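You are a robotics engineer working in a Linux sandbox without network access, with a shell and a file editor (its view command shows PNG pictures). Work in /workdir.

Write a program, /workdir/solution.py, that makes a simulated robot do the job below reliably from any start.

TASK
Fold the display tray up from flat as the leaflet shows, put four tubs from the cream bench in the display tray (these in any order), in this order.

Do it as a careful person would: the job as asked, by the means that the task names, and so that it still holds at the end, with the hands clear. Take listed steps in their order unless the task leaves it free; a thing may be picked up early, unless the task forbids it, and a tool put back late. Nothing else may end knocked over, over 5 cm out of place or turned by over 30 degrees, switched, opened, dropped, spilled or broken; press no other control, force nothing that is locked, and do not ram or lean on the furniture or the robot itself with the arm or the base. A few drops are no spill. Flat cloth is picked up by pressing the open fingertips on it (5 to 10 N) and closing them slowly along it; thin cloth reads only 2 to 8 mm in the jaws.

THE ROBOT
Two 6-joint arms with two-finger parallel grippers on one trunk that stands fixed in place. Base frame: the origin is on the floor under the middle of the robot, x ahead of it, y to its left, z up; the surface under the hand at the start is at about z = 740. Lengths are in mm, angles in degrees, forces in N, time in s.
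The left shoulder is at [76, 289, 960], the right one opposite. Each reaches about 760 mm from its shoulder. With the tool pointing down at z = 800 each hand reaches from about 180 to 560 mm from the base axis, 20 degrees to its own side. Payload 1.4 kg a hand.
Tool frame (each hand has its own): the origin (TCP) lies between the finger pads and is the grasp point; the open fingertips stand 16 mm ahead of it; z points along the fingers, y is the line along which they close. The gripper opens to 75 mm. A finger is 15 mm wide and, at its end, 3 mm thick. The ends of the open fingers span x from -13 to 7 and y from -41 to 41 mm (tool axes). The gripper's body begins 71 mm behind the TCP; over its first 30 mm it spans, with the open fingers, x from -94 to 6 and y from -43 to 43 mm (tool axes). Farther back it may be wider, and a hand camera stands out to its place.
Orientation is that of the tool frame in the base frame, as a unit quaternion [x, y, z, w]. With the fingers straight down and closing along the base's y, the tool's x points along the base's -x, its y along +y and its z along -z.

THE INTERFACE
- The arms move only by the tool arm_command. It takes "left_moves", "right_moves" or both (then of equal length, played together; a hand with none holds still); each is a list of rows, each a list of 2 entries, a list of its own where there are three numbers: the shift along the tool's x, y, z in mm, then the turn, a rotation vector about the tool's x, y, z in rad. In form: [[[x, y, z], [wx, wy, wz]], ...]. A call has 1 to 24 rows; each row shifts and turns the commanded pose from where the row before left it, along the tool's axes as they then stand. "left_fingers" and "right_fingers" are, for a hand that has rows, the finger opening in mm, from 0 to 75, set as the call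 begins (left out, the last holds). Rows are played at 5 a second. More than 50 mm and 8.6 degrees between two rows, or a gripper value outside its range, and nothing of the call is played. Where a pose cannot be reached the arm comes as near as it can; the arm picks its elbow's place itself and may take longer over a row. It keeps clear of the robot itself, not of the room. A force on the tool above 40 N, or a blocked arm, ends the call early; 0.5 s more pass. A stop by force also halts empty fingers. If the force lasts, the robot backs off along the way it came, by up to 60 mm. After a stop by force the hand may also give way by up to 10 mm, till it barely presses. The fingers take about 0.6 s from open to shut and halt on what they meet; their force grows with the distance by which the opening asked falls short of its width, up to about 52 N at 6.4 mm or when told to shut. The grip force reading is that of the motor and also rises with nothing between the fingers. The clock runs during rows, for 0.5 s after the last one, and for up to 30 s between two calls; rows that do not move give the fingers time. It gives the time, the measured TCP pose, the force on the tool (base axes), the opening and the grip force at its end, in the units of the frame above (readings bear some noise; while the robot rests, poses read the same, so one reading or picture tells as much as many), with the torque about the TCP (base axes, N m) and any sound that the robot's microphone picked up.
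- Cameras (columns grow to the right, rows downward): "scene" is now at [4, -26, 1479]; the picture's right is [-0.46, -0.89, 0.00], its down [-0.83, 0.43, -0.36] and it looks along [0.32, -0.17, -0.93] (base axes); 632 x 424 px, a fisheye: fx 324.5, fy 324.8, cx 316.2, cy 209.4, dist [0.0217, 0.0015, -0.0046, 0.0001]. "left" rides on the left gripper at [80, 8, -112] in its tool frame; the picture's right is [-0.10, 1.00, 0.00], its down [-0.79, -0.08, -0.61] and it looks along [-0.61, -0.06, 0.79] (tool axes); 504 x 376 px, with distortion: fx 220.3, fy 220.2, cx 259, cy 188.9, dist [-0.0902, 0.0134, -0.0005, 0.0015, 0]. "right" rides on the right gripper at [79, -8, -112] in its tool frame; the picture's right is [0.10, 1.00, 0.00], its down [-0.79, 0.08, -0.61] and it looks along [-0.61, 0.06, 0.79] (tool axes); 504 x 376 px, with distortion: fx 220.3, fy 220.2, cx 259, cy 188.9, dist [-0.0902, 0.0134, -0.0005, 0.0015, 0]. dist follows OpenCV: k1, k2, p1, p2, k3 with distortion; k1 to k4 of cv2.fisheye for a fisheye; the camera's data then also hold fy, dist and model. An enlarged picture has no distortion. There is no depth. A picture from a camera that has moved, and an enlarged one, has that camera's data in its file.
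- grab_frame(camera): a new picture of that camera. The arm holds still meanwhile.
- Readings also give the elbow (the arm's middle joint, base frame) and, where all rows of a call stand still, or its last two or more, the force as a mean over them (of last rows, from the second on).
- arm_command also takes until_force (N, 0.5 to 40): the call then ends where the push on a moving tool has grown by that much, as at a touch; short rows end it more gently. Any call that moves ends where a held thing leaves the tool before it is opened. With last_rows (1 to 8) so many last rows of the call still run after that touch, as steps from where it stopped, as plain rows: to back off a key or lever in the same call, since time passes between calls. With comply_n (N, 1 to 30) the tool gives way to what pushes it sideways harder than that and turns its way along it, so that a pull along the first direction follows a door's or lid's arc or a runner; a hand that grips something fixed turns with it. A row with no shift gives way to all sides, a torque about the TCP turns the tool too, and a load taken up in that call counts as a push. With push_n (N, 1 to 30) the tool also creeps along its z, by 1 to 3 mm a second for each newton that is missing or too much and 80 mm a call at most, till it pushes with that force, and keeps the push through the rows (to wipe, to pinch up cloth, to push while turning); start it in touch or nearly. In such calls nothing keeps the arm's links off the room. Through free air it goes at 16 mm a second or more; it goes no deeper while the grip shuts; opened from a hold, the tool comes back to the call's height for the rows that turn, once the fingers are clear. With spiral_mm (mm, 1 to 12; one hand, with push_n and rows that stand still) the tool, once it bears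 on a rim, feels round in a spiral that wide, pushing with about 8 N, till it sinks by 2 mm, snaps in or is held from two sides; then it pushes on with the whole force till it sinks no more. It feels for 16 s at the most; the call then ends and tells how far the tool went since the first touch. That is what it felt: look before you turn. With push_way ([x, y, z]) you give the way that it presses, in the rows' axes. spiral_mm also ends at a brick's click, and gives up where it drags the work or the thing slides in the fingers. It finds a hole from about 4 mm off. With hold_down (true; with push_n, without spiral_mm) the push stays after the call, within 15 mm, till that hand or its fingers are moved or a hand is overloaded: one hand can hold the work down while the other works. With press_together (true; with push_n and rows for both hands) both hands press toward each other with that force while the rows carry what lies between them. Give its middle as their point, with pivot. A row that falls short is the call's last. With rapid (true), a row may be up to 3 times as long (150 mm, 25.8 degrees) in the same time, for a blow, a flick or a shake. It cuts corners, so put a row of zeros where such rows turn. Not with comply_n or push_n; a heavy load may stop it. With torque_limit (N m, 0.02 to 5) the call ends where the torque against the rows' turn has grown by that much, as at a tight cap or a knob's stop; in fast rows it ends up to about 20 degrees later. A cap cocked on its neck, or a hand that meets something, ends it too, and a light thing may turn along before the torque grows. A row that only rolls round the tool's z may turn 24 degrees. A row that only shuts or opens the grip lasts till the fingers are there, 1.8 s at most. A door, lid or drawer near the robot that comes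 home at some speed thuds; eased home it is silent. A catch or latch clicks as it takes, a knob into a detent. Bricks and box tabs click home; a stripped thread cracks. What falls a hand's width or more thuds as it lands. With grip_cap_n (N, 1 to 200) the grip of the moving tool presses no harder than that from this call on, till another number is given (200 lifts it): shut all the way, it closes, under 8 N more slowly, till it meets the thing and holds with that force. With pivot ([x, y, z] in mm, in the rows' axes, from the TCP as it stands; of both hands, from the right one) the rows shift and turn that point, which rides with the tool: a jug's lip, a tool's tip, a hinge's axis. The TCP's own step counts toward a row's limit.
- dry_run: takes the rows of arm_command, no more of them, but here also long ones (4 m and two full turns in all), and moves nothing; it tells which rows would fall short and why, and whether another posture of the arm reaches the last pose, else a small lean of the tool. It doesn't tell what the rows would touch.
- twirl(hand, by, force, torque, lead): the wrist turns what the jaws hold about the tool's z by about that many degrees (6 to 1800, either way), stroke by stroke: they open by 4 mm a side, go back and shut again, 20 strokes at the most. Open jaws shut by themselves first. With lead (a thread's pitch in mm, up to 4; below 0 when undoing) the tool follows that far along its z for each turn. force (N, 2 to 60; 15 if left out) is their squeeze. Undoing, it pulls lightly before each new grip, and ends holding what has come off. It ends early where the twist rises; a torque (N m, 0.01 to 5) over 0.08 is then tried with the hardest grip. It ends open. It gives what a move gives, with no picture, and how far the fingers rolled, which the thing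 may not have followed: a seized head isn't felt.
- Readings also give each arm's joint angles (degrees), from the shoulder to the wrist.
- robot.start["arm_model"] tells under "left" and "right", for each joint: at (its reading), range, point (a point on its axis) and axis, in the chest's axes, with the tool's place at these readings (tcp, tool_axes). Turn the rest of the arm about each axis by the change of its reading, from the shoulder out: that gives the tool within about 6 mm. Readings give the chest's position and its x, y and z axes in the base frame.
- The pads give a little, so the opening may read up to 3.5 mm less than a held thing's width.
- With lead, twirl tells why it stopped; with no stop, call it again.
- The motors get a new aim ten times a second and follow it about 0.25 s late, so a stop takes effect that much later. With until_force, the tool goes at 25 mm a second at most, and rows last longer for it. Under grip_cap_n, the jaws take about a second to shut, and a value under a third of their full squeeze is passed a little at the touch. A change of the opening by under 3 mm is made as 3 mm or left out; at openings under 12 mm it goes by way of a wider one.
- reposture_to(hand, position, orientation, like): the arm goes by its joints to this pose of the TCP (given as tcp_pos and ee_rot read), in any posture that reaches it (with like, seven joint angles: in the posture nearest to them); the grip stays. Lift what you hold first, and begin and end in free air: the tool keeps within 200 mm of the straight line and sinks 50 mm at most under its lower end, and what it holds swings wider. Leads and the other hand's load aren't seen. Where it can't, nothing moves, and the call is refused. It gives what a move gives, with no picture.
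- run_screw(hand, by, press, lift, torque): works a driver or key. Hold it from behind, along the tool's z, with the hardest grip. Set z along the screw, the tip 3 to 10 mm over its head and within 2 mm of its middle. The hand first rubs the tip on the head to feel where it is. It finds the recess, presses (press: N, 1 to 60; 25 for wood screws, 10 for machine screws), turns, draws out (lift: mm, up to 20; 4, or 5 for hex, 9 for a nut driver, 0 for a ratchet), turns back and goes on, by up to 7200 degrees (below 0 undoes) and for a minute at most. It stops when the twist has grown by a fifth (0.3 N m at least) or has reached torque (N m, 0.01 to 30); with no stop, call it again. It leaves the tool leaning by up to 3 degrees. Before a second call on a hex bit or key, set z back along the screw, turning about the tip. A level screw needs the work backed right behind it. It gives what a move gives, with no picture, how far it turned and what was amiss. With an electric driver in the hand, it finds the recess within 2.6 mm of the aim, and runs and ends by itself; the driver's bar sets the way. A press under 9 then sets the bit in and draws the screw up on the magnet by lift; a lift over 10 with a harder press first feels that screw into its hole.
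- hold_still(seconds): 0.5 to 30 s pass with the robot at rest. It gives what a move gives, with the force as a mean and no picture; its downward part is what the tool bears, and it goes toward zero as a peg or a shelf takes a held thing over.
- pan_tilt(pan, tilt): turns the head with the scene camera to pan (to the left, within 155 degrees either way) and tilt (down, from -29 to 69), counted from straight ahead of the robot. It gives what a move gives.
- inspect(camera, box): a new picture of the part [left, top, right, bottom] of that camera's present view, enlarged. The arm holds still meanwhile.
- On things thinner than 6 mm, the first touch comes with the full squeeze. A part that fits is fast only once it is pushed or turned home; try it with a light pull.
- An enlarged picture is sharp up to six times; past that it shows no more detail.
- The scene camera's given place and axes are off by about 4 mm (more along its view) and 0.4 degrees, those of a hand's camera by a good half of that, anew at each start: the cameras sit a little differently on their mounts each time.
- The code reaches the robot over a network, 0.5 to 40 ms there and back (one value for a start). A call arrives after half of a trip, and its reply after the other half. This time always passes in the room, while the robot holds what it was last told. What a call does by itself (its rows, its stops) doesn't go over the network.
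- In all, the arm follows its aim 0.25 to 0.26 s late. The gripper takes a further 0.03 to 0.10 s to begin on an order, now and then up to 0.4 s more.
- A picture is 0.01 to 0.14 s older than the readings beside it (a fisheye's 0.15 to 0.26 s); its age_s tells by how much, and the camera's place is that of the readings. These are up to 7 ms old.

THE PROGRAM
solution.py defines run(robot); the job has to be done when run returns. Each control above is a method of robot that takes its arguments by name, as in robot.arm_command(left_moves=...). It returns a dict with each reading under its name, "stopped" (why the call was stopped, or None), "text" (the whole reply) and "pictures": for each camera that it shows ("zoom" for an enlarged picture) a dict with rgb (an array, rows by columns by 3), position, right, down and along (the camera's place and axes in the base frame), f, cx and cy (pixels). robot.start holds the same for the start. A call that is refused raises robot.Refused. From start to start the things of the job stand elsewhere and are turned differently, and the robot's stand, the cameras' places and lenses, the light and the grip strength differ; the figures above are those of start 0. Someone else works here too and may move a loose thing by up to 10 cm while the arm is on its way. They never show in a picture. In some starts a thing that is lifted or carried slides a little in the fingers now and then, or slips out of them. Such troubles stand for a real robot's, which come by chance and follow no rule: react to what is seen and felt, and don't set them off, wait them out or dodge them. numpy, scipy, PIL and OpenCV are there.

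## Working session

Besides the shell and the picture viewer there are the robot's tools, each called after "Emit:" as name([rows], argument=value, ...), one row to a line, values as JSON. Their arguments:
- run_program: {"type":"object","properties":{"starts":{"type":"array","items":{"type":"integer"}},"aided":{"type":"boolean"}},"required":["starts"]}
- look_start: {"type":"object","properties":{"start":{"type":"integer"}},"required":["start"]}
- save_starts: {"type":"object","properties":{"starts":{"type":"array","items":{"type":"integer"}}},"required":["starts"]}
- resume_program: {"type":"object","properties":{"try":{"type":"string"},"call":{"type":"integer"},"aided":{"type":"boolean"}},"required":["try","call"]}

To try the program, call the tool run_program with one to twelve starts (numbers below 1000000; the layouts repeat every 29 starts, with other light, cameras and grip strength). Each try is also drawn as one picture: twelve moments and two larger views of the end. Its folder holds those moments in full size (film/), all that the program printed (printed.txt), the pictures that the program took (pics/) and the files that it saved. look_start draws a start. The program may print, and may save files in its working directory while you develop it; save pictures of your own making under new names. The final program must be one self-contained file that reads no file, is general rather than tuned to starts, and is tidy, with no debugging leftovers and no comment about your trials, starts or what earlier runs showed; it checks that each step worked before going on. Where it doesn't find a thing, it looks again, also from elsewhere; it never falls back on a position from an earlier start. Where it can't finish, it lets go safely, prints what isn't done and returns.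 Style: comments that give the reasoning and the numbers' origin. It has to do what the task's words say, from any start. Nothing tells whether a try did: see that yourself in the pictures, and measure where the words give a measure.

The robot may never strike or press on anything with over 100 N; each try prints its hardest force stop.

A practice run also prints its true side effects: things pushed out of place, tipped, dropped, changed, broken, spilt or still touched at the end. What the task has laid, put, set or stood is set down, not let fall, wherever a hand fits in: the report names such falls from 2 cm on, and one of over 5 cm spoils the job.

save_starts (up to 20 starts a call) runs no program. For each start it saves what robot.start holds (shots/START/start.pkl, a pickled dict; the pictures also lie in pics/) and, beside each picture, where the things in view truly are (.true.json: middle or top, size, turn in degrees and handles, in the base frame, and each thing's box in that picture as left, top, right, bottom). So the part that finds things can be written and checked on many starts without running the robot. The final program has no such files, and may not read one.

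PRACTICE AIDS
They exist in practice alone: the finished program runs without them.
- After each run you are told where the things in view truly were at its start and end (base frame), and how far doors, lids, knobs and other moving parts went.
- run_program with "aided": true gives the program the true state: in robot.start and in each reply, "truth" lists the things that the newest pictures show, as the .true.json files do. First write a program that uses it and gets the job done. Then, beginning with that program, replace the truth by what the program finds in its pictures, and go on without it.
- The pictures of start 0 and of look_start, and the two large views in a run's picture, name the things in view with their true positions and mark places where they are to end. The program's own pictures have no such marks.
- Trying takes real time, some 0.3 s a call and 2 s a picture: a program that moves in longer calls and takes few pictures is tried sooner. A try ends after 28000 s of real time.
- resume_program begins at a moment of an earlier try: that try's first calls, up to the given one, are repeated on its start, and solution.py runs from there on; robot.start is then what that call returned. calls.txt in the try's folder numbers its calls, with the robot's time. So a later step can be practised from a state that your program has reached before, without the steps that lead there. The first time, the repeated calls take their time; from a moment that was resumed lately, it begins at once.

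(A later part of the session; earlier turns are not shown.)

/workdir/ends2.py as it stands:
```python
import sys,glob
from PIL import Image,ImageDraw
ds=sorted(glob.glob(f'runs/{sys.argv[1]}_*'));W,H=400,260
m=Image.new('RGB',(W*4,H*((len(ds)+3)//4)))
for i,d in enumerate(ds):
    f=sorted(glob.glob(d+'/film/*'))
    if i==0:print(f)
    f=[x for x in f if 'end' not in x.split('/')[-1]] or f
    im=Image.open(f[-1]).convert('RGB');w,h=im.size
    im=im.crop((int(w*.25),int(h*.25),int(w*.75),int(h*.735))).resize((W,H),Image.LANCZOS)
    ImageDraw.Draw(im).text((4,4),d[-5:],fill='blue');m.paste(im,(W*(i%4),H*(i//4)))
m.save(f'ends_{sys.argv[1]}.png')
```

View /workdir/ends_115.png

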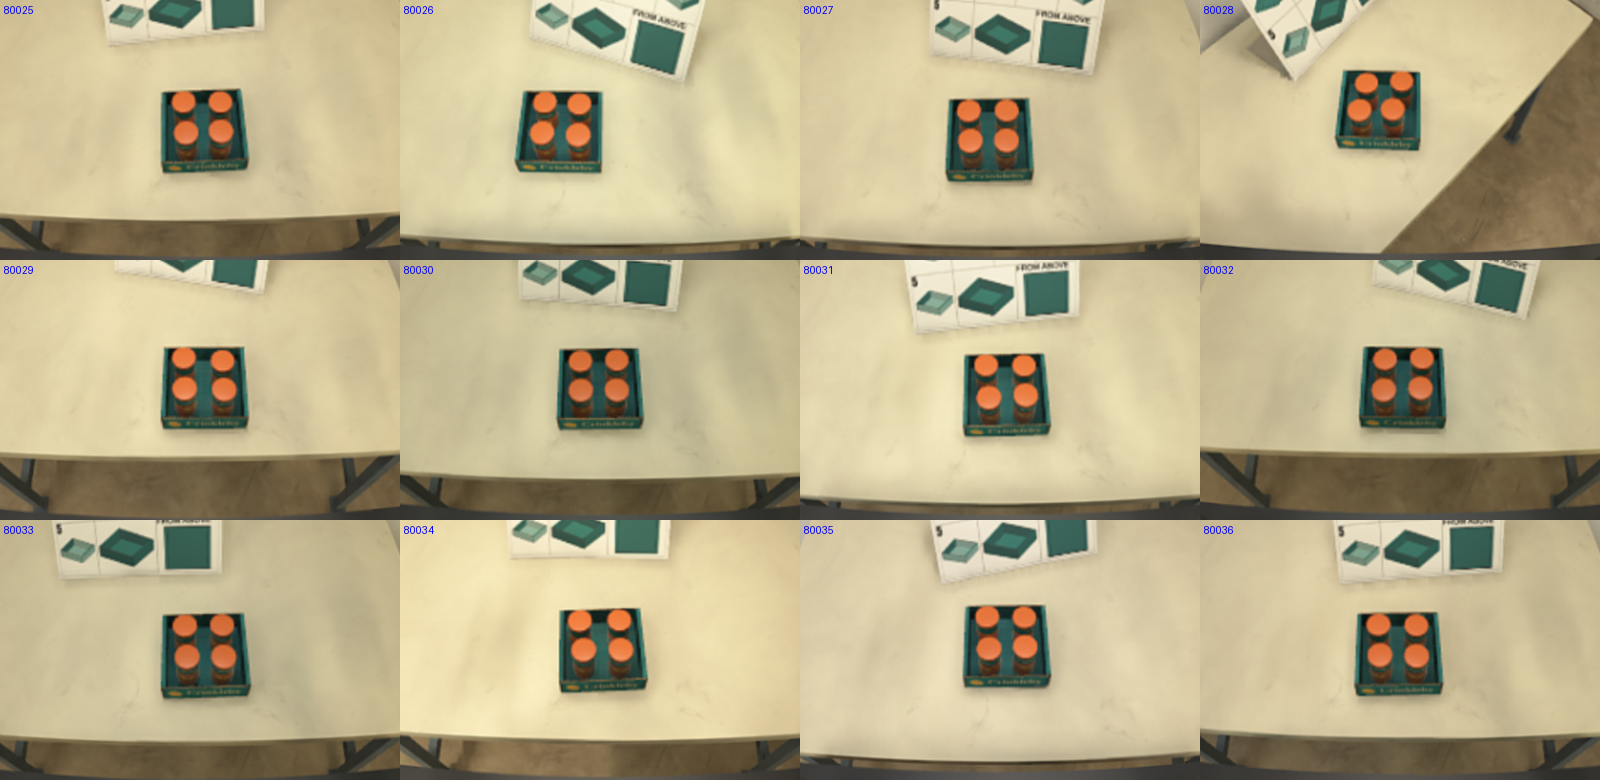

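Emit:
run_program(starts=[80037,80038,80039,80040,80041,80042,80043,80044,80045,80046,80047,80048])

```text
start 80037: the program ran to its end; ended at 573 s after 367 calls; force stops 0; side effects: none; picture: runs/116_start80037/film.png
truly, at the start (base frame, mm): display tray middle [445.0, -42.0, 741.0], turned -52.0 degrees; tub middle [501.0, -373.0, 780.0], turned -97.0 degrees; display tray inside top [448.0, -40.0, 743.0], turned -52.0 degrees; tub middle [360.0, 208.0, 780.0], turned -113.0 degrees; tub middle [402.0, -282.0, 780.0], turned -127.0 degrees; tub middle [366.0, 294.0, 780.0], turned -100.0 degrees; display tray left inner wall middle [341.0, 88.0, 741.0], turned to 0.0 degrees (shut 90.0, open 0.0); display tray left wall top middle [358.0, 67.0, 741.0], turned to 0.0 degrees (shut 90.0, open 0.0); display tray left outer wall middle [375.0, 46.0, 741.0], turned to 0.0 degrees (shut 90.0, open 0.0); display tray front wall middle [362.0, -108.0, 741.0], turned to 0.0 degrees (shut 90.0, open 0.0); display tray right front ear middle [439.0, -202.0, 741.0], turned to 0.0 degrees (shut 90.0, open 0.0); display tray left front ear middle [288.0, -12.0, 741.0], turned to 0.0 degrees (shut 90.0, open 0.0); display tray left back ear middle [451.0, 118.0, 741.0], turned to 0.0 degrees (shut 90.0, open 0.0); display tray right outer wall middle [515.0, -130.0, 741.0], turned to 0.0 degrees (shut 90.0, open 0.0); display tray right wall top middle [532.0, -152.0, 741.0], turned to 0.0 degrees (shut 90.0, open 0.0); display tray right inner wall middle [549.0, -173.0, 741.0], turned to 0.0 degrees (shut 90.0, open 0.0)
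truly, at the end (base frame, mm): display tray middle [431.0, -6.0, 741.0], turned 92.0 degrees; tub middle [397.0, -45.0, 783.0], turned -125.0 degrees; display tray inside top [427.0, -7.0, 743.0], turned 92.0 degrees; tub middle [463.0, 37.0, 783.0], turned -161.0 degrees; tub middle [394.0, 28.0, 783.0], turned -107.0 degrees; tub middle [463.0, -42.0, 783.0], turned -56.0 degrees; display tray left back ear middle [389.0, -93.0, 765.0], turned to 89.7 degrees (shut 90.0, open 0.0); display tray left wall top middle [434.0, -92.0, 790.0], turned to 90.1 degrees (shut 90.0, open 0.0); display tray right back ear middle [382.0, 77.0, 765.0], turned to 89.7 degrees (shut 90.0, open 0.0); display tray left outer wall middle [434.0, -95.0, 766.0], turned to 89.4 degrees (shut 90.0, open 0.0)
truly, parts that move: display tray left inner wall turns from 90 (shut) to 0 (open) degrees: 0 at the start, 0 to 110.6 on the way, 89 at the end; display tray left wall top turns from 90 (shut) to 0 (open) degrees: 0 at the start, 0 to 99.7 on the way, 90.1 at the end; display tray left outer wall turns from 90 (shut) to 0 (open) degrees: 0 at the start, 0 to 92.3 on the way, 89.4 at the end; display tray front wall turns from 90 (shut) to 0 (open) degrees: 0 at the start, -0.1 to 161.2 on the way, 89.3 at the end; display tray right front ear turns from 90 (shut) to 0 (open) degrees: 0 at the start, -78.6 to 166.7 on the way, 89.7 at the end; display tray left front ear turns from 90 (shut) to 0 (open) degrees: 0 at the start, -78.6 to 159.8 on the way, 89.6 at the end; display tray left back ear turns from 90 (shut) to 0 (open) degrees: 0 at the start, -78.9 to 159.6 on the way, 89.7 at the end; display tray right outer wall turns from 90 (shut) to 0 (open) degrees: 0 at the start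, 0 to 90.5 on the way, 89.4 at the end
Done: the tray is folded and locked, and the four tubs stand in it.

start 80038: the program ran to its end; ended at 604 s after 385 calls; force stops 0; side effects: none; picture: runs/116_start80038/film.png
truly, at the start (base frame, mm): display tray middle [419.0, 18.0, 741.0], turned -115.0 degrees; tub middle [465.0, 268.0, 780.0], turned -114.0 degrees; display tray inside top [422.0, 16.0, 743.0], turned -115.0 degrees; tub middle [282.0, 250.0, 780.0], turned -101.0 degrees; tub middle [456.0, -306.0, 780.0], turned -77.0 degrees; tub middle [305.0, -270.0, 780.0], turned -100.0 degrees; display tray right inner wall middle [349.0, -134.0, 741.0], turned to 0.0 degrees (shut 90.0, open 0.0); display tray right wall top middle [360.0, -109.0, 741.0], turned to 0.0 degrees (shut 90.0, open 0.0); display tray right outer wall middle [371.0, -84.0, 741.0], turned to 0.0 degrees (shut 90.0, open 0.0); display tray right front ear middle [273.0, -49.0, 741.0], turned to 0.0 degrees (shut 90.0, open 0.0); display tray left front ear middle [375.0, 172.0, 741.0], turned to 0.0 degrees (shut 90.0, open 0.0); display tray front wall middle [323.0, 62.0, 741.0], turned to 0.0 degrees (shut 90.0, open 0.0); display tray right back ear middle [462.0, -136.0, 741.0], turned to 0.0 degrees (shut 90.0, open 0.0); display tray left outer wall middle [466.0, 120.0, 741.0], turned to 0.0 degrees (shut 90.0, open 0.0); display tray left wall top middle [477.0, 145.0, 741.0], turned to 0.0 degrees (shut 90.0, open 0.0); display tray left inner wall middle [488.0, 169.0, 741.0], turned to 0.0 degrees (shut 90.0, open 0.0)
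truly, at the end (base frame, mm): display tray middle [433.0, -10.0, 741.0], turned -88.0 degrees; tub middle [464.0, 32.0, 783.0], turned 166.0 degrees; display tray inside top [437.0, -10.0, 743.0], turned -88.0 degrees; tub middle [395.0, 25.0, 783.0], turned -98.0 degrees; tub middle [397.0, -45.0, 783.0], turned -102.0 degrees; tub middle [466.0, -45.0, 783.0], turned -95.0 degrees; display tray right front ear middle [391.0, -96.0, 765.0], turned to 89.7 degrees (shut 90.0, open 0.0); display tray right wall top middle [436.0, -95.0, 789.0], turned to 91.6 degrees (shut 90.0, open 0.0); display tray right outer wall middle [436.0, -98.0, 766.0], turned to 89.4 degrees (shut 90.0, open 0.0); display tray left front ear middle [385.0, 74.0, 765.0], turned to 89.7 degrees (shut 90.0, open 0.0); display tray right inner wall middle [436.0, -91.0, 766.0], turned to 87.5 degrees (shut 90.0, open 0.0)
truly, parts that move: display tray right inner wall turns from 90 (shut) to 0 (open) degrees: 0 at the start, 0 to 110.7 on the way, 87.5 at the end; display tray right wall top turns from 90 (shut) to 0 (open) degrees: 0 at the start, 0 to 99.2 on the way, 91.6 at the end; display tray right outer wall turns from 90 (shut) to 0 (open) degrees: 0 at the start, 0 to 92.5 on the way, 89.4 at the end; display tray right front ear turns from 90 (shut) to 0 (open) degrees: 0 at the start, -78.8 to 160.6 on the way, 89.7 at the end; display tray left front ear turns from 90 (shut) to 0 (open) degrees: 0 at the start, -77.7 to 162.6 on the way, 89.7 at the end; display tray front wall turns from 90 (shut) to 0 (open) degrees: 0 at the start, -0.1 to 161.2 on the way, 89.3 at the end; display tray right back ear turns from 90 (shut) to 0 (open) degrees: 0 at the start, -78 to 158.9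 on the way, 89.6 at the end; display tray left outer wall turns from 90 (shut) to 0 (open) degrees: 0 at the start, 0 to 90.5 on the way, 89.4 at the end
Done: the tray is folded and locked, and the four tubs stand in it.

start 80039: the program ran to its end; ended at 600 s after 384 calls; force stops 0; side effects: none; picture: runs/116_start80039/film.png
truly, at the start (base frame, mm): display tray middle [492.0, -66.0, 741.0], turned -94.0 degrees; tub middle [339.0, -258.0, 780.0], turned -119.0 degrees; display tray inside top [496.0, -67.0, 743.0], turned -94.0 degrees; tub middle [301.0, -342.0, 780.0], turned -90.0 degrees; tub middle [296.0, 257.0, 780.0], turned -56.0 degrees; tub middle [455.0, 282.0, 780.0], turned -61.0 degrees; display tray left front ear middle [397.0, 63.0, 741.0], turned to 0.0 degrees (shut 90.0, open 0.0); display tray right front ear middle [379.0, -180.0, 741.0], turned to 0.0 degrees (shut 90.0, open 0.0); display tray front wall middle [387.0, -58.0, 741.0], turned to 0.0 degrees (shut 90.0, open 0.0); display tray left outer wall middle [500.0, 46.0, 741.0], turned to 0.0 degrees (shut 90.0, open 0.0); display tray left wall top middle [503.0, 73.0, 741.0], turned to 0.0 degrees (shut 90.0, open 0.0); display tray right inner wall middle [480.0, -233.0, 741.0], turned to 0.0 degrees (shut 90.0, open 0.0); display tray right wall top middle [482.0, -206.0, 741.0], turned to 0.0 degrees (shut 90.0, open 0.0); display tray left inner wall middle [505.0, 100.0, 741.0], turned to 0.0 degrees (shut 90.0, open 0.0); display tray right outer wall middle [484.0, -178.0, 741.0], turned to 0.0 degrees (shut 90.0, open 0.0); display tray right back ear middle [587.0, -195.0, 741.0], turned to 0.0 degrees (shut 90.0, open 0.0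)
truly, at the end (base frame, mm): display tray middle [441.0, -3.0, 741.0], turned -87.0 degrees; tub middle [475.0, -38.0, 783.0], turned -97.0 degrees; display tray inside top [445.0, -3.0, 743.0], turned -87.0 degrees; tub middle [473.0, 37.0, 783.0], turned -141.0 degrees; tub middle [402.0, 28.0, 783.0], turned -125.0 degrees; tub middle [409.0, -38.0, 783.0], turned -74.0 degrees; display tray right front ear middle [400.0, -90.0, 765.0], turned to 89.7 degrees (shut 90.0, open 0.0); display tray right wall top middle [445.0, -88.0, 789.0], turned to 91.8 degrees (shut 90.0, open 0.0); display tray right outer wall middle [445.0, -91.0, 766.0], turned to 89.4 degrees (shut 90.0, open 0.0)
truly, parts that move: display tray left front ear turns from 90 (shut) to 0 (open) degrees: 0 at the start, -78.8 to 163 on the way, 89.7 at the end; display tray right front ear turns from 90 (shut) to 0 (open) degrees: 0 at the start, -78.8 to 158 on the way, 89.7 at the end; display tray front wall turns from 90 (shut) to 0 (open) degrees: 0 at the start, -0.1 to 161.2 on the way, 89.3 at the end; display tray left outer wall turns from 90 (shut) to 0 (open) degrees: 0 at the start, 0 to 90.5 on the way, 89.4 at the end; display tray left wall top turns from 90 (shut) to 0 (open) degrees: 0 at the start, 0 to 99.9 on the way, 89.9 at the end; display tray right inner wall turns from 90 (shut) to 0 (open) degrees: 0 at the start, 0 to 112.3 on the way, 87.3 at the end; display tray right wall top turns from 90 (shut) to 0 (open) degrees: 0 at the start, 0 to 99.9 on the way, 91.8 at the end; display tray left inner wall turns from 90 (shut) to 0 (open) degrees: 0 at the start, -1.6 to 110.4 on the way, 89.2 at the end
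Done: the tray is folded and locked, and the four tubs stand in it.

start 80040: the program ran to its end; ended at 595 s after 378 calls; force stops 0; side effects: none; picture: runs/116_start80040/film.png
truly, at the start (base frame, mm): display tray middle [445.0, -40.0, 741.0], turned -149.0 degrees; tub middle [370.0, 202.0, 780.0], turned -117.0 degrees; display tray inside top [447.0, -44.0, 743.0], turned -149.0 degrees; tub middle [463.0, 236.0, 780.0], turned -112.0 degrees; tub middle [455.0, -337.0, 780.0], turned -94.0 degrees; tub middle [354.0, -423.0, 780.0], turned -101.0 degrees; display tray front wall middle [391.0, 50.0, 741.0], turned to 0.0 degrees (shut 90.0, open 0.0); display tray right back ear middle [395.0, -192.0, 741.0], turned to 0.0 degrees (shut 90.0, open 0.0); display tray right inner wall middle [302.0, -126.0, 741.0], turned to 0.0 degrees (shut 90.0, open 0.0); display tray right front ear middle [288.0, -14.0, 741.0], turned to 0.0 degrees (shut 90.0, open 0.0); display tray right wall top middle [326.0, -112.0, 741.0], turned to 0.0 degrees (shut 90.0, open 0.0); display tray right outer wall middle [349.0, -98.0, 741.0], turned to 0.0 degrees (shut 90.0, open 0.0); display tray left front ear middle [496.0, 112.0, 741.0], turned to 0.0 degrees (shut 90.0, open 0.0); display tray back wall middle [500.0, -131.0, 741.0], turned to 0.0 degrees (shut 90.0, open 0.0); display tray left outer wall middle [542.0, 17.0, 741.0], turned to 0.0 degrees (shut 90.0, open 0.0); display tray left wall top middle [565.0, 32.0, 741.0], turned to 0.0 degrees (shut 90.0, open 0.0)
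truly, at the end (base frame, mm): display tray middle [438.0, -10.0, 741.0], turned -89.0 degrees; tub middle [403.0, 28.0, 783.0], turned -99.0 degrees; display tray inside top [442.0, -9.0, 743.0], turned -89.0 degrees; tub middle [469.0, 34.0, 783.0], turned -166.0 degrees; tub middle [471.0, -48.0, 783.0], turned -58.0 degrees; tub middle [404.0, -46.0, 783.0], turned -74.0 degrees; display tray right front ear middle [394.0, -95.0, 765.0], turned to 89.7 degrees (shut 90.0, open 0.0); display tray right wall top middle [439.0, -95.0, 789.0], turned to 92.0 degrees (shut 90.0, open 0.0); display tray left front ear middle [392.0, 75.0, 765.0], turned to 89.7 degrees (shut 90.0, open 0.0); display tray right outer wall middle [439.0, -98.0, 766.0], turned to 89.4 degrees (shut 90.0, open 0.0)
truly, parts that move: display tray front wall turns from 90 (shut) to 0 (open) degrees: 0 at the start, -0.1 to 161.1 on the way, 89.3 at the end; display tray right back ear turns from 90 (shut) to 0 (open) degrees: 0 at the start, -77.8 to 159.1 on the way, 89.6 at the end; display tray right inner wall turns from 90 (shut) to 0 (open) degrees: 0 at the start, 0 to 110.3 on the way, 87.1 at the end; display tray right front ear turns from 90 (shut) to 0 (open) degrees: 0 at the start, -78.5 to 159.1 on the way, 89.7 at the end; display tray right wall top turns from 90 (shut) to 0 (open) degrees: 0 at the start, 0 to 99.2 on the way, 92 at the end; display tray right outer wall turns from 90 (shut) to 0 (open) degrees: 0 at the start, 0 to 92.6 on the way, 89.4 at the end; display tray left front ear turns from 90 (shut) to 0 (open) degrees: 0 at the start, -78.5 to 164.1 on the way, 89.7 at the end; display tray back wall turns from 90 (shut) to 0 (open) degrees: 0 at the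 start, -0.1 to 161 on the way, 89.3 at the end
fold_end was interrupted: the edge of the card does not come up
Done: the tray is folded and locked, and the four tubs stand in it.

start 80041: the program ran to its end; ended at 566 s after 356 calls; force stops 0; side effects: none; picture: runs/116_start80041/film.png
truly, at the start (base frame, mm): display tray middle [510.0, -41.0, 741.0], turned 78.0 degrees; tub middle [366.0, -252.0, 780.0], turned -104.0 degrees; display tray inside top [506.0, -40.0, 743.0], turned 78.0 degrees; tub middle [367.0, 217.0, 780.0], turned -61.0 degrees; tub middle [390.0, -377.0, 780.0], turned -113.0 degrees; tub middle [543.0, 278.0, 780.0], turned -114.0 degrees; display tray right back ear middle [433.0, 99.0, 741.0], turned to 0.0 degrees (shut 90.0, open 0.0); display tray back wall middle [407.0, -19.0, 741.0], turned to 0.0 degrees (shut 90.0, open 0.0); display tray left back ear middle [383.0, -138.0, 741.0], turned to 0.0 degrees (shut 90.0, open 0.0); display tray right outer wall middle [533.0, 69.0, 741.0], turned to 0.0 degrees (shut 90.0, open 0.0); display tray right wall top middle [539.0, 96.0, 741.0], turned to 0.0 degrees (shut 90.0, open 0.0); display tray right inner wall middle [544.0, 123.0, 741.0], turned to 0.0 degrees (shut 90.0, open 0.0); display tray left inner wall middle [476.0, -204.0, 741.0], turned to 0.0 degrees (shut 90.0, open 0.0); display tray left wall top middle [482.0, -178.0, 741.0], turned to 0.0 degrees (shut 90.0, open 0.0); display tray left outer wall middle [487.0, -151.0, 741.0], turned to 0.0 degrees (shut 90.0, open 0.0); display tray right front ear middle [637.0, 57.0, 741.0], turned to 0.0 degrees (shut 90.0, open 0.0)
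truly, at the end (base frame, mm): display tray middle [449.0, -5.0, 741.0], turned 92.0 degrees; tub middle [487.0, -44.0, 783.0], turned -83.0 degrees; display tray inside top [445.0, -5.0, 743.0], turned 92.0 degrees; tub middle [413.0, 30.0, 783.0], turned -39.0 degrees; tub middle [480.0, 40.0, 783.0], turned -122.0 degrees; tub middle [413.0, -44.0, 783.0], turned -94.0 degrees; display tray left back ear middle [407.0, -92.0, 765.0], turned to 89.7 degrees (shut 90.0, open 0.0); display tray left wall top middle [452.0, -90.0, 789.0], turned to 93.0 degrees (shut 90.0, open 0.0); display tray left outer wall middle [452.0, -94.0, 766.0], turned to 89.4 degrees (shut 90.0, open 0.0); display tray right back ear middle [402.0, 79.0, 765.0], turned to 89.7 degrees (shut 90.0, open 0.0)
truly, parts that move: display tray right back ear turns from 90 (shut) to 0 (open) degrees: 0 at the start, -78 to 163.4 on the way, 89.7 at the end; display tray back wall turns from 90 (shut) to 0 (open) degrees: 0 at the start, -0.1 to 161.1 on the way, 89.3 at the end; display tray left back ear turns from 90 (shut) to 0 (open) degrees: 0 at the start, -78 to 158.6 on the way, 89.7 at the end; display tray right outer wall turns from 90 (shut) to 0 (open) degrees: 0 at the start, -0.1 to 90.5 on the way, 89.4 at the end; display tray right wall top turns from 90 (shut) to 0 (open) degrees: 0 at the start, 0 to 99.9 on the way, 94.9 at the end; display tray right inner wall turns from 90 (shut) to 0 (open) degrees: 0 at the start, 0 to 110.5 on the way, 84.2 at the end; display tray left inner wall turns from 90 (shut) to 0 (open) degrees: 0 at the start, 0 to 110.9 on the way, 86.1 at the end; display tray left wall top turns from 90 (shut) to 0 (open) degrees: 0 at the start, -0.3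 to 99.8 on the way, 93 at the end
Done: the tray is folded and locked, and the four tubs stand in it.

start 80042: the program ran to its end; ended at 591 s after 371 calls; force stops 0; side effects: none; picture: runs/116_start80042/film.png
truly, at the start (base frame, mm): display tray middle [519.0, 25.0, 741.0], turned 46.0 degrees; tub middle [547.0, -310.0, 780.0], turned -74.0 degrees; display tray inside top [517.0, 27.0, 743.0], turned 46.0 degrees; tub middle [434.0, 243.0, 780.0], turned -61.0 degrees; tub middle [401.0, -247.0, 780.0], turned -74.0 degrees; tub middle [461.0, 346.0, 780.0], turned -104.0 degrees; display tray left inner wall middle [404.0, -96.0, 741.0], turned to 0.0 degrees (shut 90.0, open 0.0); display tray left wall top middle [423.0, -76.0, 741.0], turned to 0.0 degrees (shut 90.0, open 0.0); display tray left back ear middle [360.0, 9.0, 741.0], turned to 0.0 degrees (shut 90.0, open 0.0); display tray left outer wall middle [442.0, -57.0, 741.0], turned to 0.0 degrees (shut 90.0, open 0.0); display tray back wall middle [443.0, 98.0, 741.0], turned to 0.0 degrees (shut 90.0, open 0.0); display tray left front ear middle [511.0, -135.0, 741.0], turned to 0.0 degrees (shut 90.0, open 0.0); display tray right back ear middle [528.0, 185.0, 741.0], turned to 0.0 degrees (shut 90.0, open 0.0); display tray front wall middle [596.0, -48.0, 741.0], turned to 0.0 degrees (shut 90.0, open 0.0); display tray right outer wall middle [597.0, 106.0, 741.0], turned to 0.0 degrees (shut 90.0, open 0.0); display tray right wall top middle [616.0, 126.0, 741.0], turned to 0.0 degrees (shut 90.0, open 0.0)
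truly, at the end (base frame, mm): display tray middle [449.0, -7.0, 741.0], turned 91.0 degrees; tub middle [410.0, 28.0, 783.0], turned -62.0 degrees; display tray inside top [445.0, -8.0, 743.0], turned 91.0 degrees; tub middle [413.0, -44.0, 783.0], turned -75.0 degrees; tub middle [482.0, -47.0, 783.0], turned 20.0 degrees; tub middle [480.0, 32.0, 783.0], turned 175.0 degrees; display tray left back ear middle [405.0, -93.0, 765.0], turned to 89.7 degrees (shut 90.0, open 0.0); display tray left wall top middle [450.0, -93.0, 790.0], turned to 89.7 degrees (shut 90.0, open 0.0); display tray left outer wall middle [450.0, -96.0, 766.0], turned to 89.4 degrees (shut 90.0, open 0.0); display tray right back ear middle [402.0, 77.0, 765.0], turned to 89.7 degrees (shut 90.0, open 0.0)
truly, parts that move: display tray left inner wall turns from 90 (shut) to 0 (open) degrees: 0 at the start, 0 to 110.9 on the way, 89.4 at the end; display tray left wall top turns from 90 (shut) to 0 (open) degrees: 0 at the start, 0 to 99.7 on the way, 89.7 at the end; display tray left back ear turns from 90 (shut) to 0 (open) degrees: 0 at the start, -78.6 to 159.4 on the way, 89.7 at the end; display tray left outer wall turns from 90 (shut) to 0 (open) degrees: 0 at the start, 0 to 92.4 on the way, 89.4 at the end; display tray back wall turns from 90 (shut) to 0 (open) degrees: 0 at the start, -0.1 to 161.1 on the way, 89.3 at the end; display tray left front ear turns from 90 (shut) to 0 (open) degrees: 0 at the start, -78.3 to 159.5 on the way, 89.6 at the end; display tray right back ear turns from 90 (shut) to 0 (open) degrees: 0 at the start, -77.6 to 159.8 on the way, 89.7 at the end; display tray front wall turns from 90 (shut) to 0 (open) degrees: 0 at the start, -0.1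 to 161.1 on the way, 89.3 at the end
Done: the tray is folded and locked, and the four tubs stand in it.

start 80043: the program ran to its end; ended at 535 s after 338 calls; force stops 0; side effects: none; picture: runs/116_start80043/film.png
truly, at the start (base frame, mm): display tray middle [435.0, -38.0, 741.0], turned 167.0 degrees; tub middle [502.0, 242.0, 780.0], turned -120.0 degrees; display tray inside top [434.0, -42.0, 743.0], turned 167.0 degrees; tub middle [570.0, -294.0, 780.0], turned -97.0 degrees; tub middle [582.0, 367.0, 780.0], turned -109.0 degrees; tub middle [374.0, -246.0, 780.0], turned -115.0 degrees; display tray back wall middle [411.0, -141.0, 741.0], turned to 0.0 degrees (shut 90.0, open 0.0); display tray right back ear middle [293.0, -112.0, 741.0], turned to -0.0 degrees (shut 90.0, open 0.0); display tray right outer wall middle [325.0, -12.0, 741.0], turned to 0.0 degrees (shut 90.0, open 0.0); display tray left back ear middle [529.0, -168.0, 741.0], turned to 0.0 degrees (shut 90.0, open 0.0); display tray right wall top middle [299.0, -6.0, 741.0], turned to 0.0 degrees (shut 90.0, open 0.0); display tray right inner wall middle [273.0, 0.0, 741.0], turned to 0.0 degrees (shut 90.0, open 0.0); display tray left outer wall middle [544.0, -64.0, 741.0], turned to 0.0 degrees (shut 90.0, open 0.0); display tray left wall top middle [571.0, -70.0, 741.0], turned to 0.0 degrees (shut 90.0, open 0.0); display tray front wall middle [459.0, 65.0, 741.0], turned to 0.0 degrees (shut 90.0, open 0.0); display tray left inner wall middle [597.0, -77.0, 741.0], turned to 0.0 degrees (shut 90.0, open 0.0)
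truly, at the end (base frame, mm): display tray middle [448.0, -11.0, 741.0], turned -87.0 degrees; tub middle [413.0, -50.0, 783.0], turned -121.0 degrees; display tray inside top [452.0, -11.0, 743.0], turned -87.0 degrees; tub middle [482.0, -51.0, 783.0], turned -61.0 degrees; tub middle [409.0, 24.0, 783.0], turned -105.0 degrees; tub middle [476.0, 30.0, 783.0], turned 170.0 degrees; display tray right front ear middle [407.0, -99.0, 765.0], turned to 89.7 degrees (shut 90.0, open 0.0); display tray right wall top middle [453.0, -97.0, 790.0], turned to 90.0 degrees (shut 90.0, open 0.0)
truly, parts that move: display tray back wall turns from 90 (shut) to 0 (open) degrees: 0 at the start, -0.1 to 160.9 on the way, 89.3 at the end; display tray right back ear turns from 90 (shut) to 0 (open) degrees: -0 at the start, -77.7 to 160.6 on the way, 89.6 at the end; display tray right outer wall turns from 90 (shut) to 0 (open) degrees: 0 at the start, 0 to 92.8 on the way, 89.4 at the end; display tray left back ear turns from 90 (shut) to 0 (open) degrees: 0 at the start, -77.7 to 166.2 on the way, 89.7 at the end; display tray right wall top turns from 90 (shut) to 0 (open) degrees: 0 at the start, 0 to 99.3 on the way, 90 at the end; display tray right inner wall turns from 90 (shut) to 0 (open) degrees: 0 at the start, 0 to 110.9 on the way, 89.1 at the end; display tray left outer wall turns from 90 (shut) to 0 (open) degrees: 0 at the start, 0 to 90.5 on the way, 89.4 at the end; display tray left wall top turns from 90 (shut) to 0 (open) degrees: 0 at the start, 0 to 99.8 on the way, 91.4 at the end
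Done: the tray is folded and locked, and the four tubs stand in it.

start 80044: the program ran to its end; ended at 571 s after 363 calls; force stops 0; side effects: none; picture: runs/116_start80044/film.png
truly, at the start (base frame, mm): display tray middle [524.0, -1.0, 741.0], turned 63.0 degrees; tub middle [351.0, -205.0, 780.0], turned -122.0 degrees; display tray inside top [520.0, 1.0, 743.0], turned 63.0 degrees; tub middle [575.0, -259.0, 780.0], turned -98.0 degrees; tub middle [582.0, 268.0, 780.0], turned -64.0 degrees; tub middle [389.0, 256.0, 780.0], turned -117.0 degrees; display tray left back ear middle [375.0, -61.0, 741.0], turned to 0.0 degrees (shut 90.0, open 0.0); display tray left inner wall middle [447.0, -149.0, 741.0], turned to 0.0 degrees (shut 90.0, open 0.0); display tray left wall top middle [460.0, -125.0, 741.0], turned to 0.0 degrees (shut 90.0, open 0.0); display tray left outer wall middle [472.0, -101.0, 741.0], turned to 0.0 degrees (shut 90.0, open 0.0); display tray back wall middle [430.0, 48.0, 741.0], turned to 0.0 degrees (shut 90.0, open 0.0); display tray right back ear middle [487.0, 155.0, 741.0], turned to 0.0 degrees (shut 90.0, open 0.0); display tray left front ear middle [561.0, -156.0, 741.0], turned to 0.0 degrees (shut 90.0, open 0.0); display tray right outer wall middle [575.0, 99.0, 741.0], turned to 0.0 degrees (shut 90.0, open 0.0); display tray right wall top middle [588.0, 124.0, 741.0], turned to 0.0 degrees (shut 90.0, open 0.0); display tray front wall middle [618.0, -49.0, 741.0], turned to 0.0 degrees (shut 90.0, open 0.0)
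truly, at the end (base frame, mm): display tray middle [447.0, -11.0, 741.0], turned 90.0 degrees; tub middle [477.0, -49.0, 783.0], turned -71.0 degrees; display tray inside top [443.0, -11.0, 743.0], turned 90.0 degrees; tub middle [413.0, -46.0, 783.0], turned -134.0 degrees; tub middle [478.0, 29.0, 783.0], turned -144.0 degrees; tub middle [410.0, 31.0, 783.0], turned -118.0 degrees; display tray left back ear middle [401.0, -96.0, 765.0], turned to 89.7 degrees (shut 90.0, open 0.0); display tray right back ear middle [403.0, 75.0, 765.0], turned to 89.7 degrees (shut 90.0, open 0.0); display tray left wall top middle [447.0, -96.0, 790.0], turned to 90.3 degrees (shut 90.0, open 0.0); display tray right wall top middle [448.0, 74.0, 789.0], turned to 93.3 degrees (shut 90.0, open 0.0)
truly, parts that move: display tray left back ear turns from 90 (shut) to 0 (open) degrees: 0 at the start, -78.2 to 162.6 on the way, 89.7 at the end; display tray left inner wall turns from 90 (shut) to 0 (open) degrees: 0 at the start, 0 to 110.3 on the way, 88.8 at the end; display tray left wall top turns from 90 (shut) to 0 (open) degrees: 0 at the start, 0 to 99.5 on the way, 90.3 at the end; display tray left outer wall turns from 90 (shut) to 0 (open) degrees: 0 at the start, -0.1 to 92.7 on the way, 89.4 at the end; display tray back wall turns from 90 (shut) to 0 (open) degrees: 0 at the start, -0.1 to 161 on the way, 89.3 at the end; display tray right back ear turns from 90 (shut) to 0 (open) degrees: 0 at the start, -78.1 to 161.2 on the way, 89.7 at the end; display tray left front ear turns from 90 (shut) to 0 (open) degrees: 0 at the start, -77.6 to 157.7 on the way, 89.6 at the end; display tray right outer wall turns from 90 (shut) to 0 (open) degrees: 0 at the start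, 0 to 90.5 on the way, 89.4 at the end
Done: the tray is folded and locked, and the four tubs stand in it.

start 80045: the program ran to its end; ended at 627 s after 397 calls; force stops 0; side effects: none; picture: runs/116_start80045/film.png
truly, at the start (base frame, mm): display tray middle [507.0, -121.0, 741.0], turned 35.0 degrees; tub middle [538.0, 133.0, 780.0], turned -118.0 degrees; display tray inside top [504.0, -118.0, 743.0], turned 35.0 degrees; tub middle [652.0, 157.0, 780.0], turned -66.0 degrees; tub middle [528.0, -379.0, 780.0], turned -60.0 degrees; tub middle [403.0, -378.0, 780.0], turned -79.0 degrees; display tray left inner wall middle [371.0, -218.0, 741.0], turned to 0.0 degrees (shut 90.0, open 0.0); display tray left wall top middle [393.0, -202.0, 741.0], turned to 0.0 degrees (shut 90.0, open 0.0); display tray left outer wall middle [415.0, -186.0, 741.0], turned to 0.0 degrees (shut 90.0, open 0.0); display tray left front ear middle [468.0, -277.0, 741.0], turned to 0.0 degrees (shut 90.0, open 0.0); display tray left back ear middle [347.0, -107.0, 741.0], turned to 0.0 degrees (shut 90.0, open 0.0); display tray front wall middle [568.0, -207.0, 741.0], turned to 0.0 degrees (shut 90.0, open 0.0); display tray back wall middle [445.0, -35.0, 741.0], turned to 0.0 degrees (shut 90.0, open 0.0); display tray right outer wall middle [598.0, -56.0, 741.0], turned to 0.0 degrees (shut 90.0, open 0.0); display tray right front ear middle [666.0, -136.0, 741.0], turned to 0.0 degrees (shut 90.0, open 0.0); display tray right wall top middle [621.0, -40.0, 741.0], turned to 0.0 degrees (shut 90.0, open 0.0)
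truly, at the end (base frame, mm): display tray middle [444.0, -5.0, 741.0], turned 91.0 degrees; tub middle [474.0, -43.0, 783.0], turned 82.0 degrees; display tray inside top [440.0, -5.0, 743.0], turned 91.0 degrees; tub middle [404.0, 32.0, 783.0], turned -97.0 degrees; tub middle [470.0, 32.0, 783.0], turned -85.0 degrees; tub middle [406.0, -44.0, 783.0], turned -89.0 degrees; display tray left back ear middle [400.0, -91.0, 765.0], turned to 89.7 degrees (shut 90.0, open 0.0); display tray left wall top middle [445.0, -91.0, 789.0], turned to 92.1 degrees (shut 90.0, open 0.0); display tray right back ear middle [398.0, 79.0, 765.0], turned to 89.7 degrees (shut 90.0, open 0.0); display tray left outer wall middle [445.0, -94.0, 766.0], turned to 89.4 degrees (shut 90.0, open 0.0)
truly, parts that move: display tray left inner wall turns from 90 (shut) to 0 (open) degrees: 0 at the start, 0 to 111.6 on the way, 87 at the end; display tray left wall top turns from 90 (shut) to 0 (open) degrees: 0 at the start, 0 to 99.3 on the way, 92.1 at the end; display tray left outer wall turns from 90 (shut) to 0 (open) degrees: 0 at the start, 0 to 92.6 on the way, 89.4 at the end; display tray left front ear turns from 90 (shut) to 0 (open) degrees: 0 at the start, -78.1 to 161.7 on the way, 89.6 at the end; display tray left back ear turns from 90 (shut) to 0 (open) degrees: 0 at the start, -77.7 to 160.1 on the way, 89.7 at the end; display tray front wall turns from 90 (shut) to 0 (open) degrees: 0 at the start, -0.1 to 161 on the way, 89.4 at the end; display tray back wall turns from 90 (shut) to 0 (open) degrees: 0 at the start, -0.1 to 161 on the way, 89.4 at the end; display tray right outer wall turns from 90 (shut) to 0 (open) degrees: 0 at the start, 0 to 90.5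 on the way, 89.4 at the end
fold_end was interrupted: the edge of the card does not come up
Done: the tray is folded and locked, and the four tubs stand in it.

start 80046: the program ran to its end; ended at 544 s after 342 calls; force stops 0; side effects: none; picture: runs/116_start80046/film.png
truly, at the start (base frame, mm): display tray middle [471.0, 30.0, 741.0], turned 46.0 degrees; tub middle [341.0, 298.0, 780.0], turned -59.0 degrees; display tray inside top [468.0, 32.0, 743.0], turned 46.0 degrees; tub middle [386.0, 432.0, 780.0], turned -119.0 degrees; tub middle [509.0, -194.0, 780.0], turned -106.0 degrees; tub middle [378.0, -226.0, 780.0], turned -89.0 degrees; display tray left back ear middle [312.0, 15.0, 741.0], turned to 0.0 degrees (shut 90.0, open 0.0); display tray left inner wall middle [355.0, -90.0, 741.0], turned to 0.0 degrees (shut 90.0, open 0.0); display tray left wall top middle [374.0, -71.0, 741.0], turned to 0.0 degrees (shut 90.0, open 0.0); display tray left outer wall middle [393.0, -51.0, 741.0], turned to 0.0 degrees (shut 90.0, open 0.0); display tray back wall middle [395.0, 103.0, 741.0], turned to 0.0 degrees (shut 90.0, open 0.0); display tray left front ear middle [461.0, -130.0, 741.0], turned to 0.0 degrees (shut 90.0, open 0.0); display tray right back ear middle [481.0, 190.0, 741.0], turned to 0.0 degrees (shut 90.0, open 0.0); display tray front wall middle [547.0, -44.0, 741.0], turned to 0.0 degrees (shut 90.0, open 0.0); display tray right outer wall middle [550.0, 110.0, 741.0], turned to 0.0 degrees (shut 90.0, open 0.0); display tray right wall top middle [569.0, 130.0, 741.0], turned to 0.0 degrees (shut 90.0, open 0.0)
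truly, at the end (base frame, mm): display tray middle [452.0, -7.0, 741.0], turned 92.0 degrees; tub middle [482.0, -45.0, 783.0], turned -86.0 degrees; display tray inside top [448.0, -7.0, 743.0], turned 92.0 degrees; tub middle [415.0, -44.0, 783.0], turned -96.0 degrees; tub middle [414.0, 30.0, 783.0], turned -68.0 degrees; tub middle [481.0, 34.0, 783.0], turned 135.0 degrees; display tray left back ear middle [409.0, -93.0, 765.0], turned to 89.7 degrees (shut 90.0, open 0.0); display tray left wall top middle [454.0, -92.0, 790.0], turned to 90.0 degrees (shut 90.0, open 0.0); display tray right back ear middle [405.0, 77.0, 765.0], turned to 89.7 degrees (shut 90.0, open 0.0)
truly, parts that move: display tray left back ear turns from 90 (shut) to 0 (open) degrees: 0 at the start, -78.2 to 161.2 on the way, 89.7 at the end; display tray left inner wall turns from 90 (shut) to 0 (open) degrees: 0 at the start, 0 to 111.2 on the way, 89.2 at the end; display tray left wall top turns from 90 (shut) to 0 (open) degrees: 0 at the start, 0 to 99.8 on the way, 90 at the end; display tray left outer wall turns from 90 (shut) to 0 (open) degrees: 0 at the start, 0 to 92.3 on the way, 89.4 at the end; display tray back wall turns from 90 (shut) to 0 (open) degrees: 0 at the start, -0.1 to 161 on the way, 89.3 at the end; display tray left front ear turns from 90 (shut) to 0 (open) degrees: 0 at the start, -77.6 to 161.8 on the way, 89.6 at the end; display tray right back ear turns from 90 (shut) to 0 (open) degrees: 0 at the start, -76.4 to 167.8 on the way, 89.7 at the end; display tray front wall turns from 90 (shut) to 0 (open) degrees: 0 at the start, -0.1 to 160.9 on the way, 89.3 at the end
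Done: the tray is folded and locked, and the four tubs stand in it.

start 80047: the program ran to its end; ended at 617 s after 389 calls; force stops 0; side effects: none; picture: runs/116_start80047/film.png
truly, at the start (base frame, mm): display tray middle [474.0, -37.0, 741.0], turned -108.0 degrees; tub middle [435.0, 224.0, 780.0], turned -76.0 degrees; display tray inside top [478.0, -38.0, 743.0], turned -108.0 degrees; tub middle [410.0, -429.0, 780.0], turned -62.0 degrees; tub middle [539.0, 232.0, 780.0], turned -116.0 degrees; tub middle [403.0, -329.0, 780.0], turned -96.0 degrees; display tray right front ear middle [337.0, -120.0, 741.0], turned to 0.0 degrees (shut 90.0, open 0.0); display tray right inner wall middle [422.0, -195.0, 741.0], turned to 0.0 degrees (shut 90.0, open 0.0); display tray right wall top middle [431.0, -170.0, 741.0], turned to 0.0 degrees (shut 90.0, open 0.0); display tray right outer wall middle [439.0, -144.0, 741.0], turned to 0.0 degrees (shut 90.0, open 0.0); display tray front wall middle [374.0, -4.0, 741.0], turned to 0.0 degrees (shut 90.0, open 0.0); display tray right back ear middle [536.0, -185.0, 741.0], turned to 0.0 degrees (shut 90.0, open 0.0); display tray left front ear middle [413.0, 111.0, 741.0], turned to 0.0 degrees (shut 90.0, open 0.0); display tray back wall middle [575.0, -70.0, 741.0], turned to 0.0 degrees (shut 90.0, open 0.0); display tray left outer wall middle [510.0, 70.0, 741.0], turned to 0.0 degrees (shut 90.0, open 0.0); display tray left wall top middle [518.0, 96.0, 741.0], turned to 0.0 degrees (shut 90.0, open 0.0)
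truly, at the end (base frame, mm): display tray middle [435.0, -6.0, 741.0], turned -89.0 degrees; tub middle [398.0, 31.0, 783.0], turned -61.0 degrees; display tray inside top [439.0, -6.0, 743.0], turned -89.0 degrees; tub middle [465.0, 35.0, 783.0], turned 137.0 degrees; tub middle [467.0, -46.0, 783.0], turned -60.0 degrees; tub middle [399.0, -42.0, 783.0], turned -35.0 degrees; display tray right front ear middle [391.0, -92.0, 765.0], turned to 89.7 degrees (shut 90.0, open 0.0); display tray right wall top middle [436.0, -91.0, 789.0], turned to 91.4 degrees (shut 90.0, open 0.0); display tray left front ear middle [389.0, 78.0, 765.0], turned to 89.7 degrees (shut 90.0, open 0.0); display tray right outer wall middle [436.0, -95.0, 766.0], turned to 89.4 degrees (shut 90.0, open 0.0)
truly, parts that move: display tray right front ear turns from 90 (shut) to 0 (open) degrees: 0 at the start, -78.2 to 158.4 on the way, 89.7 at the end; display tray right inner wall turns from 90 (shut) to 0 (open) degrees: 0 at the start, 0 to 111.6 on the way, 87.8 at the end; display tray right wall top turns from 90 (shut) to 0 (open) degrees: 0 at the start, 0 to 99.7 on the way, 91.4 at the end; display tray right outer wall turns from 90 (shut) to 0 (open) degrees: 0 at the start, 0 to 92.8 on the way, 89.4 at the end; display tray front wall turns from 90 (shut) to 0 (open) degrees: 0 at the start, -0.1 to 161.1 on the way, 89.3 at the end; display tray right back ear turns from 90 (shut) to 0 (open) degrees: 0 at the start, -78.4 to 158.9 on the way, 89.6 at the end; display tray left front ear turns from 90 (shut) to 0 (open) degrees: 0 at the start, -78.2 to 165.7 on the way, 89.7 at the end; display tray back wall turns from 90 (shut) to 0 (open) degrees: 0 at the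 start, -0.1 to 161.2 on the way, 89.3 at the end
fold_end was interrupted: the edge of the card does not come up
Done: the tray is folded and locked, and the four tubs stand in it.

start 80048: the program ran to its end; ended at 593 s after 378 calls; force stops 0; side effects: none; picture: runs/116_start80048/film.png
truly, at the start (base frame, mm): display tray middle [368.0, -29.0, 741.0], turned -99.0 degrees; tub middle [289.0, -279.0, 780.0], turned -121.0 degrees; display tray inside top [371.0, -30.0, 743.0], turned -99.0 degrees; tub middle [495.0, -346.0, 780.0], turned -50.0 degrees; tub middle [410.0, 278.0, 780.0], turned -86.0 degrees; tub middle [298.0, 280.0, 780.0], turned -54.0 degrees; display tray right wall top middle [346.0, -167.0, 741.0], turned to 0.0 degrees (shut 90.0, open 0.0); display tray right outer wall middle [350.0, -140.0, 741.0], turned to 0.0 degrees (shut 90.0, open 0.0); display tray right inner wall middle [342.0, -194.0, 741.0], turned to 0.0 degrees (shut 90.0, open 0.0); display tray right front ear middle [246.0, -133.0, 741.0], turned to 0.0 degrees (shut 90.0, open 0.0); display tray left front ear middle [283.0, 107.0, 741.0], turned to 0.0 degrees (shut 90.0, open 0.0); display tray front wall middle [263.0, -13.0, 741.0], turned to 0.0 degrees (shut 90.0, open 0.0); display tray left outer wall middle [385.0, 82.0, 741.0], turned to 0.0 degrees (shut 90.0, open 0.0); display tray right back ear middle [452.0, -165.0, 741.0], turned to 0.0 degrees (shut 90.0, open 0.0); display tray left wall top middle [389.0, 109.0, 741.0], turned to 0.0 degrees (shut 90.0, open 0.0); display tray left inner wall middle [393.0, 136.0, 741.0], turned to 0.0 degrees (shut 90.0, open 0.0)
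truly, at the end (base frame, mm): display tray middle [441.0, 77.0, 741.0], turned 89.0 degrees; tub middle [403.0, 38.0, 783.0], turned -143.0 degrees; display tray inside top [437.0, 77.0, 743.0], turned 89.0 degrees; tub middle [474.0, 107.0, 783.0], turned -106.0 degrees; tub middle [399.0, 109.0, 783.0], turned -55.0 degrees; tub middle [471.0, 33.0, 783.0], turned 36.0 degrees; display tray right back ear middle [397.0, 163.0, 765.0], turned to 89.7 degrees (shut 90.0, open 0.0); display tray right wall top middle [443.0, 162.0, 789.0], turned to 91.3 degrees (shut 90.0, open 0.0); display tray right outer wall middle [443.0, 166.0, 766.0], turned to 89.4 degrees (shut 90.0, open 0.0); display tray right inner wall middle [443.0, 158.0, 766.0], turned to 87.9 degrees (shut 90.0, open 0.0); display tray back wall middle [359.0, 78.0, 766.0], turned to 89.3 degrees (shut 90.0, open 0.0)
truly, parts that move: display tray right wall top turns from 90 (shut) to 0 (open) degrees: 0 at the start, -1.6 to 99.9 on the way, 91.3 at the end; display tray right outer wall turns from 90 (shut) to 0 (open) degrees: 0 at the start, 0 to 90.5 on the way, 89.4 at the end; display tray right inner wall turns from 90 (shut) to 0 (open) degrees: 0 at the start, -1.2 to 109.6 on the way, 87.9 at the end; display tray right front ear turns from 90 (shut) to 0 (open) degrees: 0 at the start, -78.7 to 160.3 on the way, 89.7 at the end; display tray left front ear turns from 90 (shut) to 0 (open) degrees: 0 at the start, -78.7 to 161.8 on the way, 89.6 at the end; display tray front wall turns from 90 (shut) to 0 (open) degrees: 0 at the start, -0.1 to 161.2 on the way, 89.3 at the end; display tray left outer wall turns from 90 (shut) to 0 (open) degrees: 0 at the start, -1 to 93.4 on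 the way, 89.4 at the end; display tray right back ear turns from 90 (shut) to 0 (open) degrees: 0 at the start, -75.3 to 158.4 on the way, 89.7 at the end
Done: the tray is folded and locked, and the four tubs stand in it.
```

```bash
cd /workdir && python3 ends2.py 116 >/dev/null; grep -n "def lift_edge" solution.py; sed -n 1880,1985p solution.py
```

```text
1906:    def lift_edge(self, hand, side, name, crease, length, gap, press, pull, stride):
        hands.move({hand: hands.drawn_in(hand, drawn_back(aims[-1], 55))}, step=15)

    # The other hand pins the base with its shut fingertips, leaning 25 degrees away so that
    # the wrists stay apart.

    @staticmethod
    def pinning(side, press=21, outward=0):
        return side.aim((-10, 0, CARD + 1), -25, force=(outward, 0, -press))

    def pin(self, hand, side):
        hands, holder = self.hands, OTHER[hand]
        hands.swing({holder: side.aim((-10, 0, 95), -25)}, fingers={holder: 0})
        self.lookout.confirm_tray(holder)
        hands.move({holder: side.aim((-10, 0, 12), -25)})
        hands.move({holder: [self.pinning(side, 2), self.pinning(side)]}, step=6)
        height = side.place_of(hands.pose(holder))[2]
        if height > 12 or hands.reply[holder + "_ft_force"][2] < 14:
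            raise Interrupted("the holding hand does not press on the base")
        self.belief.feel_height(holder, height, CARD - 3.3)  # the slanting fingers bend by 3.3 mm
        hands.swing({hand: side.aim((150, 0, 110), 5)}, fingers={hand: 60})
        self.lookout.confirm_tray(hand)

    def unpin(self, hand, side):
        self.hands.move({OTHER[hand]: side.aim((-10, 0, 8), -25)}, step=8)
        self.hands.move({OTHER[hand]: [side.aim((u, 0, 100), -25) for u in (-50, -95)]})

    def lift_edge(self, hand, side, name, crease, length, gap, press, pull, stride):
        """Nothing gets under flat card: a fingertip presses on its edge and lifts it by friction.

        The panel springs back to a third or so of that, which leaves a gap for the next stroke."""
        hands, edge = self.hands, crease + length

        def finger(place, force=None):
            return side.aim(np.add(place, (0, along, 0)), 5, -side.stretch, force, offset=30)

        # A fingertip that leans back for reach tends to lose the edge. So this hand stays upright,
        # and moves toward the robot along the edge till the end of its stroke is in easy reach.
        for along in range(0, -41, -5):
            if hands.nimble(hand, finger([crease, 0, CARD] + length * toward(56), -press * toward(56))):
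                break
        for attempt in range(4):
            if length * np.sin(np.radians(self.belief.hinge(*name))) > gap:
                return
            if attempt == 3:
                raise Interrupted("the edge of the card does not come up")
            press = max(press, 6 + 2 * attempt)  # more grips better, but curls a flap that has creases
            hands.move({hand: [finger((edge + 5, 0, 70)), finger((edge + 5, 0, 12))]}, fingers={hand: 60})
            hands.move({hand: finger((edge + 3, 0, 1), (0, 0, -5))}, step=5)
            level = side.place_of(hands.pose(hand), 30)[2]
            hands.move({hand: finger((edge - 1.5, 0, level), (-max(press, 10), 0, -7)),
                        OTHER[hand]: self.pinning(side, outward=press / 2)}, step=5)
            # The finger bends unseen by 0.6 mm per N, so the arc is laid from where it reads.
            touch = np.clip(side.place_of(hands.pose(hand), 30)[0], edge - 11, edge + 2)
            pivot = np.array([touch - length, 0, level])
            # The tip creeps across the 3 mm edge as long as it is loaded, so it goes briskly, by
            # stride degrees a row: the harder it presses, the less, lest it jolt the holding hand.
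            arc = [finger(pivot + length * toward(a),
                          np.interp(a, (0, 14), (-4, pull)) * toward(a + 90) - press * toward(a))
                   for a in range(0, 57, stride)]
            hands.move({hand: arc}, step=36)
            hands.move({hand: finger(pivot + (length + 18) * toward(46)),
                        OTHER[hand]: self.pinning(side)}, step=12)
            hands.move({hand: side.aim((edge, 0, length + 30), 15)})
            self.belief.set_hinge(name, 15, spread=12)
            self.lookout.refit_tray(hand)

    def fold_side(self, hand):
        side = Side.facing(self.belief, hand)
        wall = ("wall", side.outward[1])
        ears = {way: ("ear", side.outward[1], way * side.along[0]) for way in (1, -1)}
        if not self.stands(*wall):
            self.folded -= {wall, *ears.values()}
        self.begun.add(wall)
        self.pin(hand, side)
        for _ in range(3):
            if wall not in self.folded:
                # The scooping fingertips pass the edge 7 mm up, and are 6 mm thick together.
                self.lift_edge(hand, side, wall, WALL_CREASE, WALL, gap=14, press=13, pull=6, stride=7)
                self.over_fold(hand, side)
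                for ear in ears.values():
                    self.belief.set_hinge(ear, -37, spread=8)
                self.check(wall, hand, expected=84, least=76)
        if wall not in self.folded:
            raise Interrupted("the long wall does not stay up")
        # The ears fold lightly, and a jolt on top of the full pressure would pass the 40 N limit.
        self.hands.move({OTHER[hand]: self.pinning(side, 14)}, step=6)
        for way, ear in 3 * list(ears.items()):
            if ear not in self.folded:
                self.fold_ear(hand, side, way)
                self.stand_wall(hand, side)
                self.check(ear, hand, expected=85, least=72)
        self.unpin(hand, side)

    def check(self, name, hand, expected, least):
        self.belief.set_hinge(name, expected)
        angle = self.lookout.angle_of(name, hand, 30, 112)
        if angle is not None and angle > least:
            self.folded.add(name)

    def over_fold(self, hand, side):
        """A crease rests at 0.6 times (its peak less 15 degrees): 161 leave the wall upright."""
        hands, pivot, peak = self.hands, np.array([WALL_CREASE, 0, CARD / 2]), 161

        def at(angle, force):
            # The slanting fingers first scoop up the edge; from 80 degrees their tips push the face.
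            scoop = WALL * toward(angle) - 15 * toward(60) + 6 * toward(-30)
```

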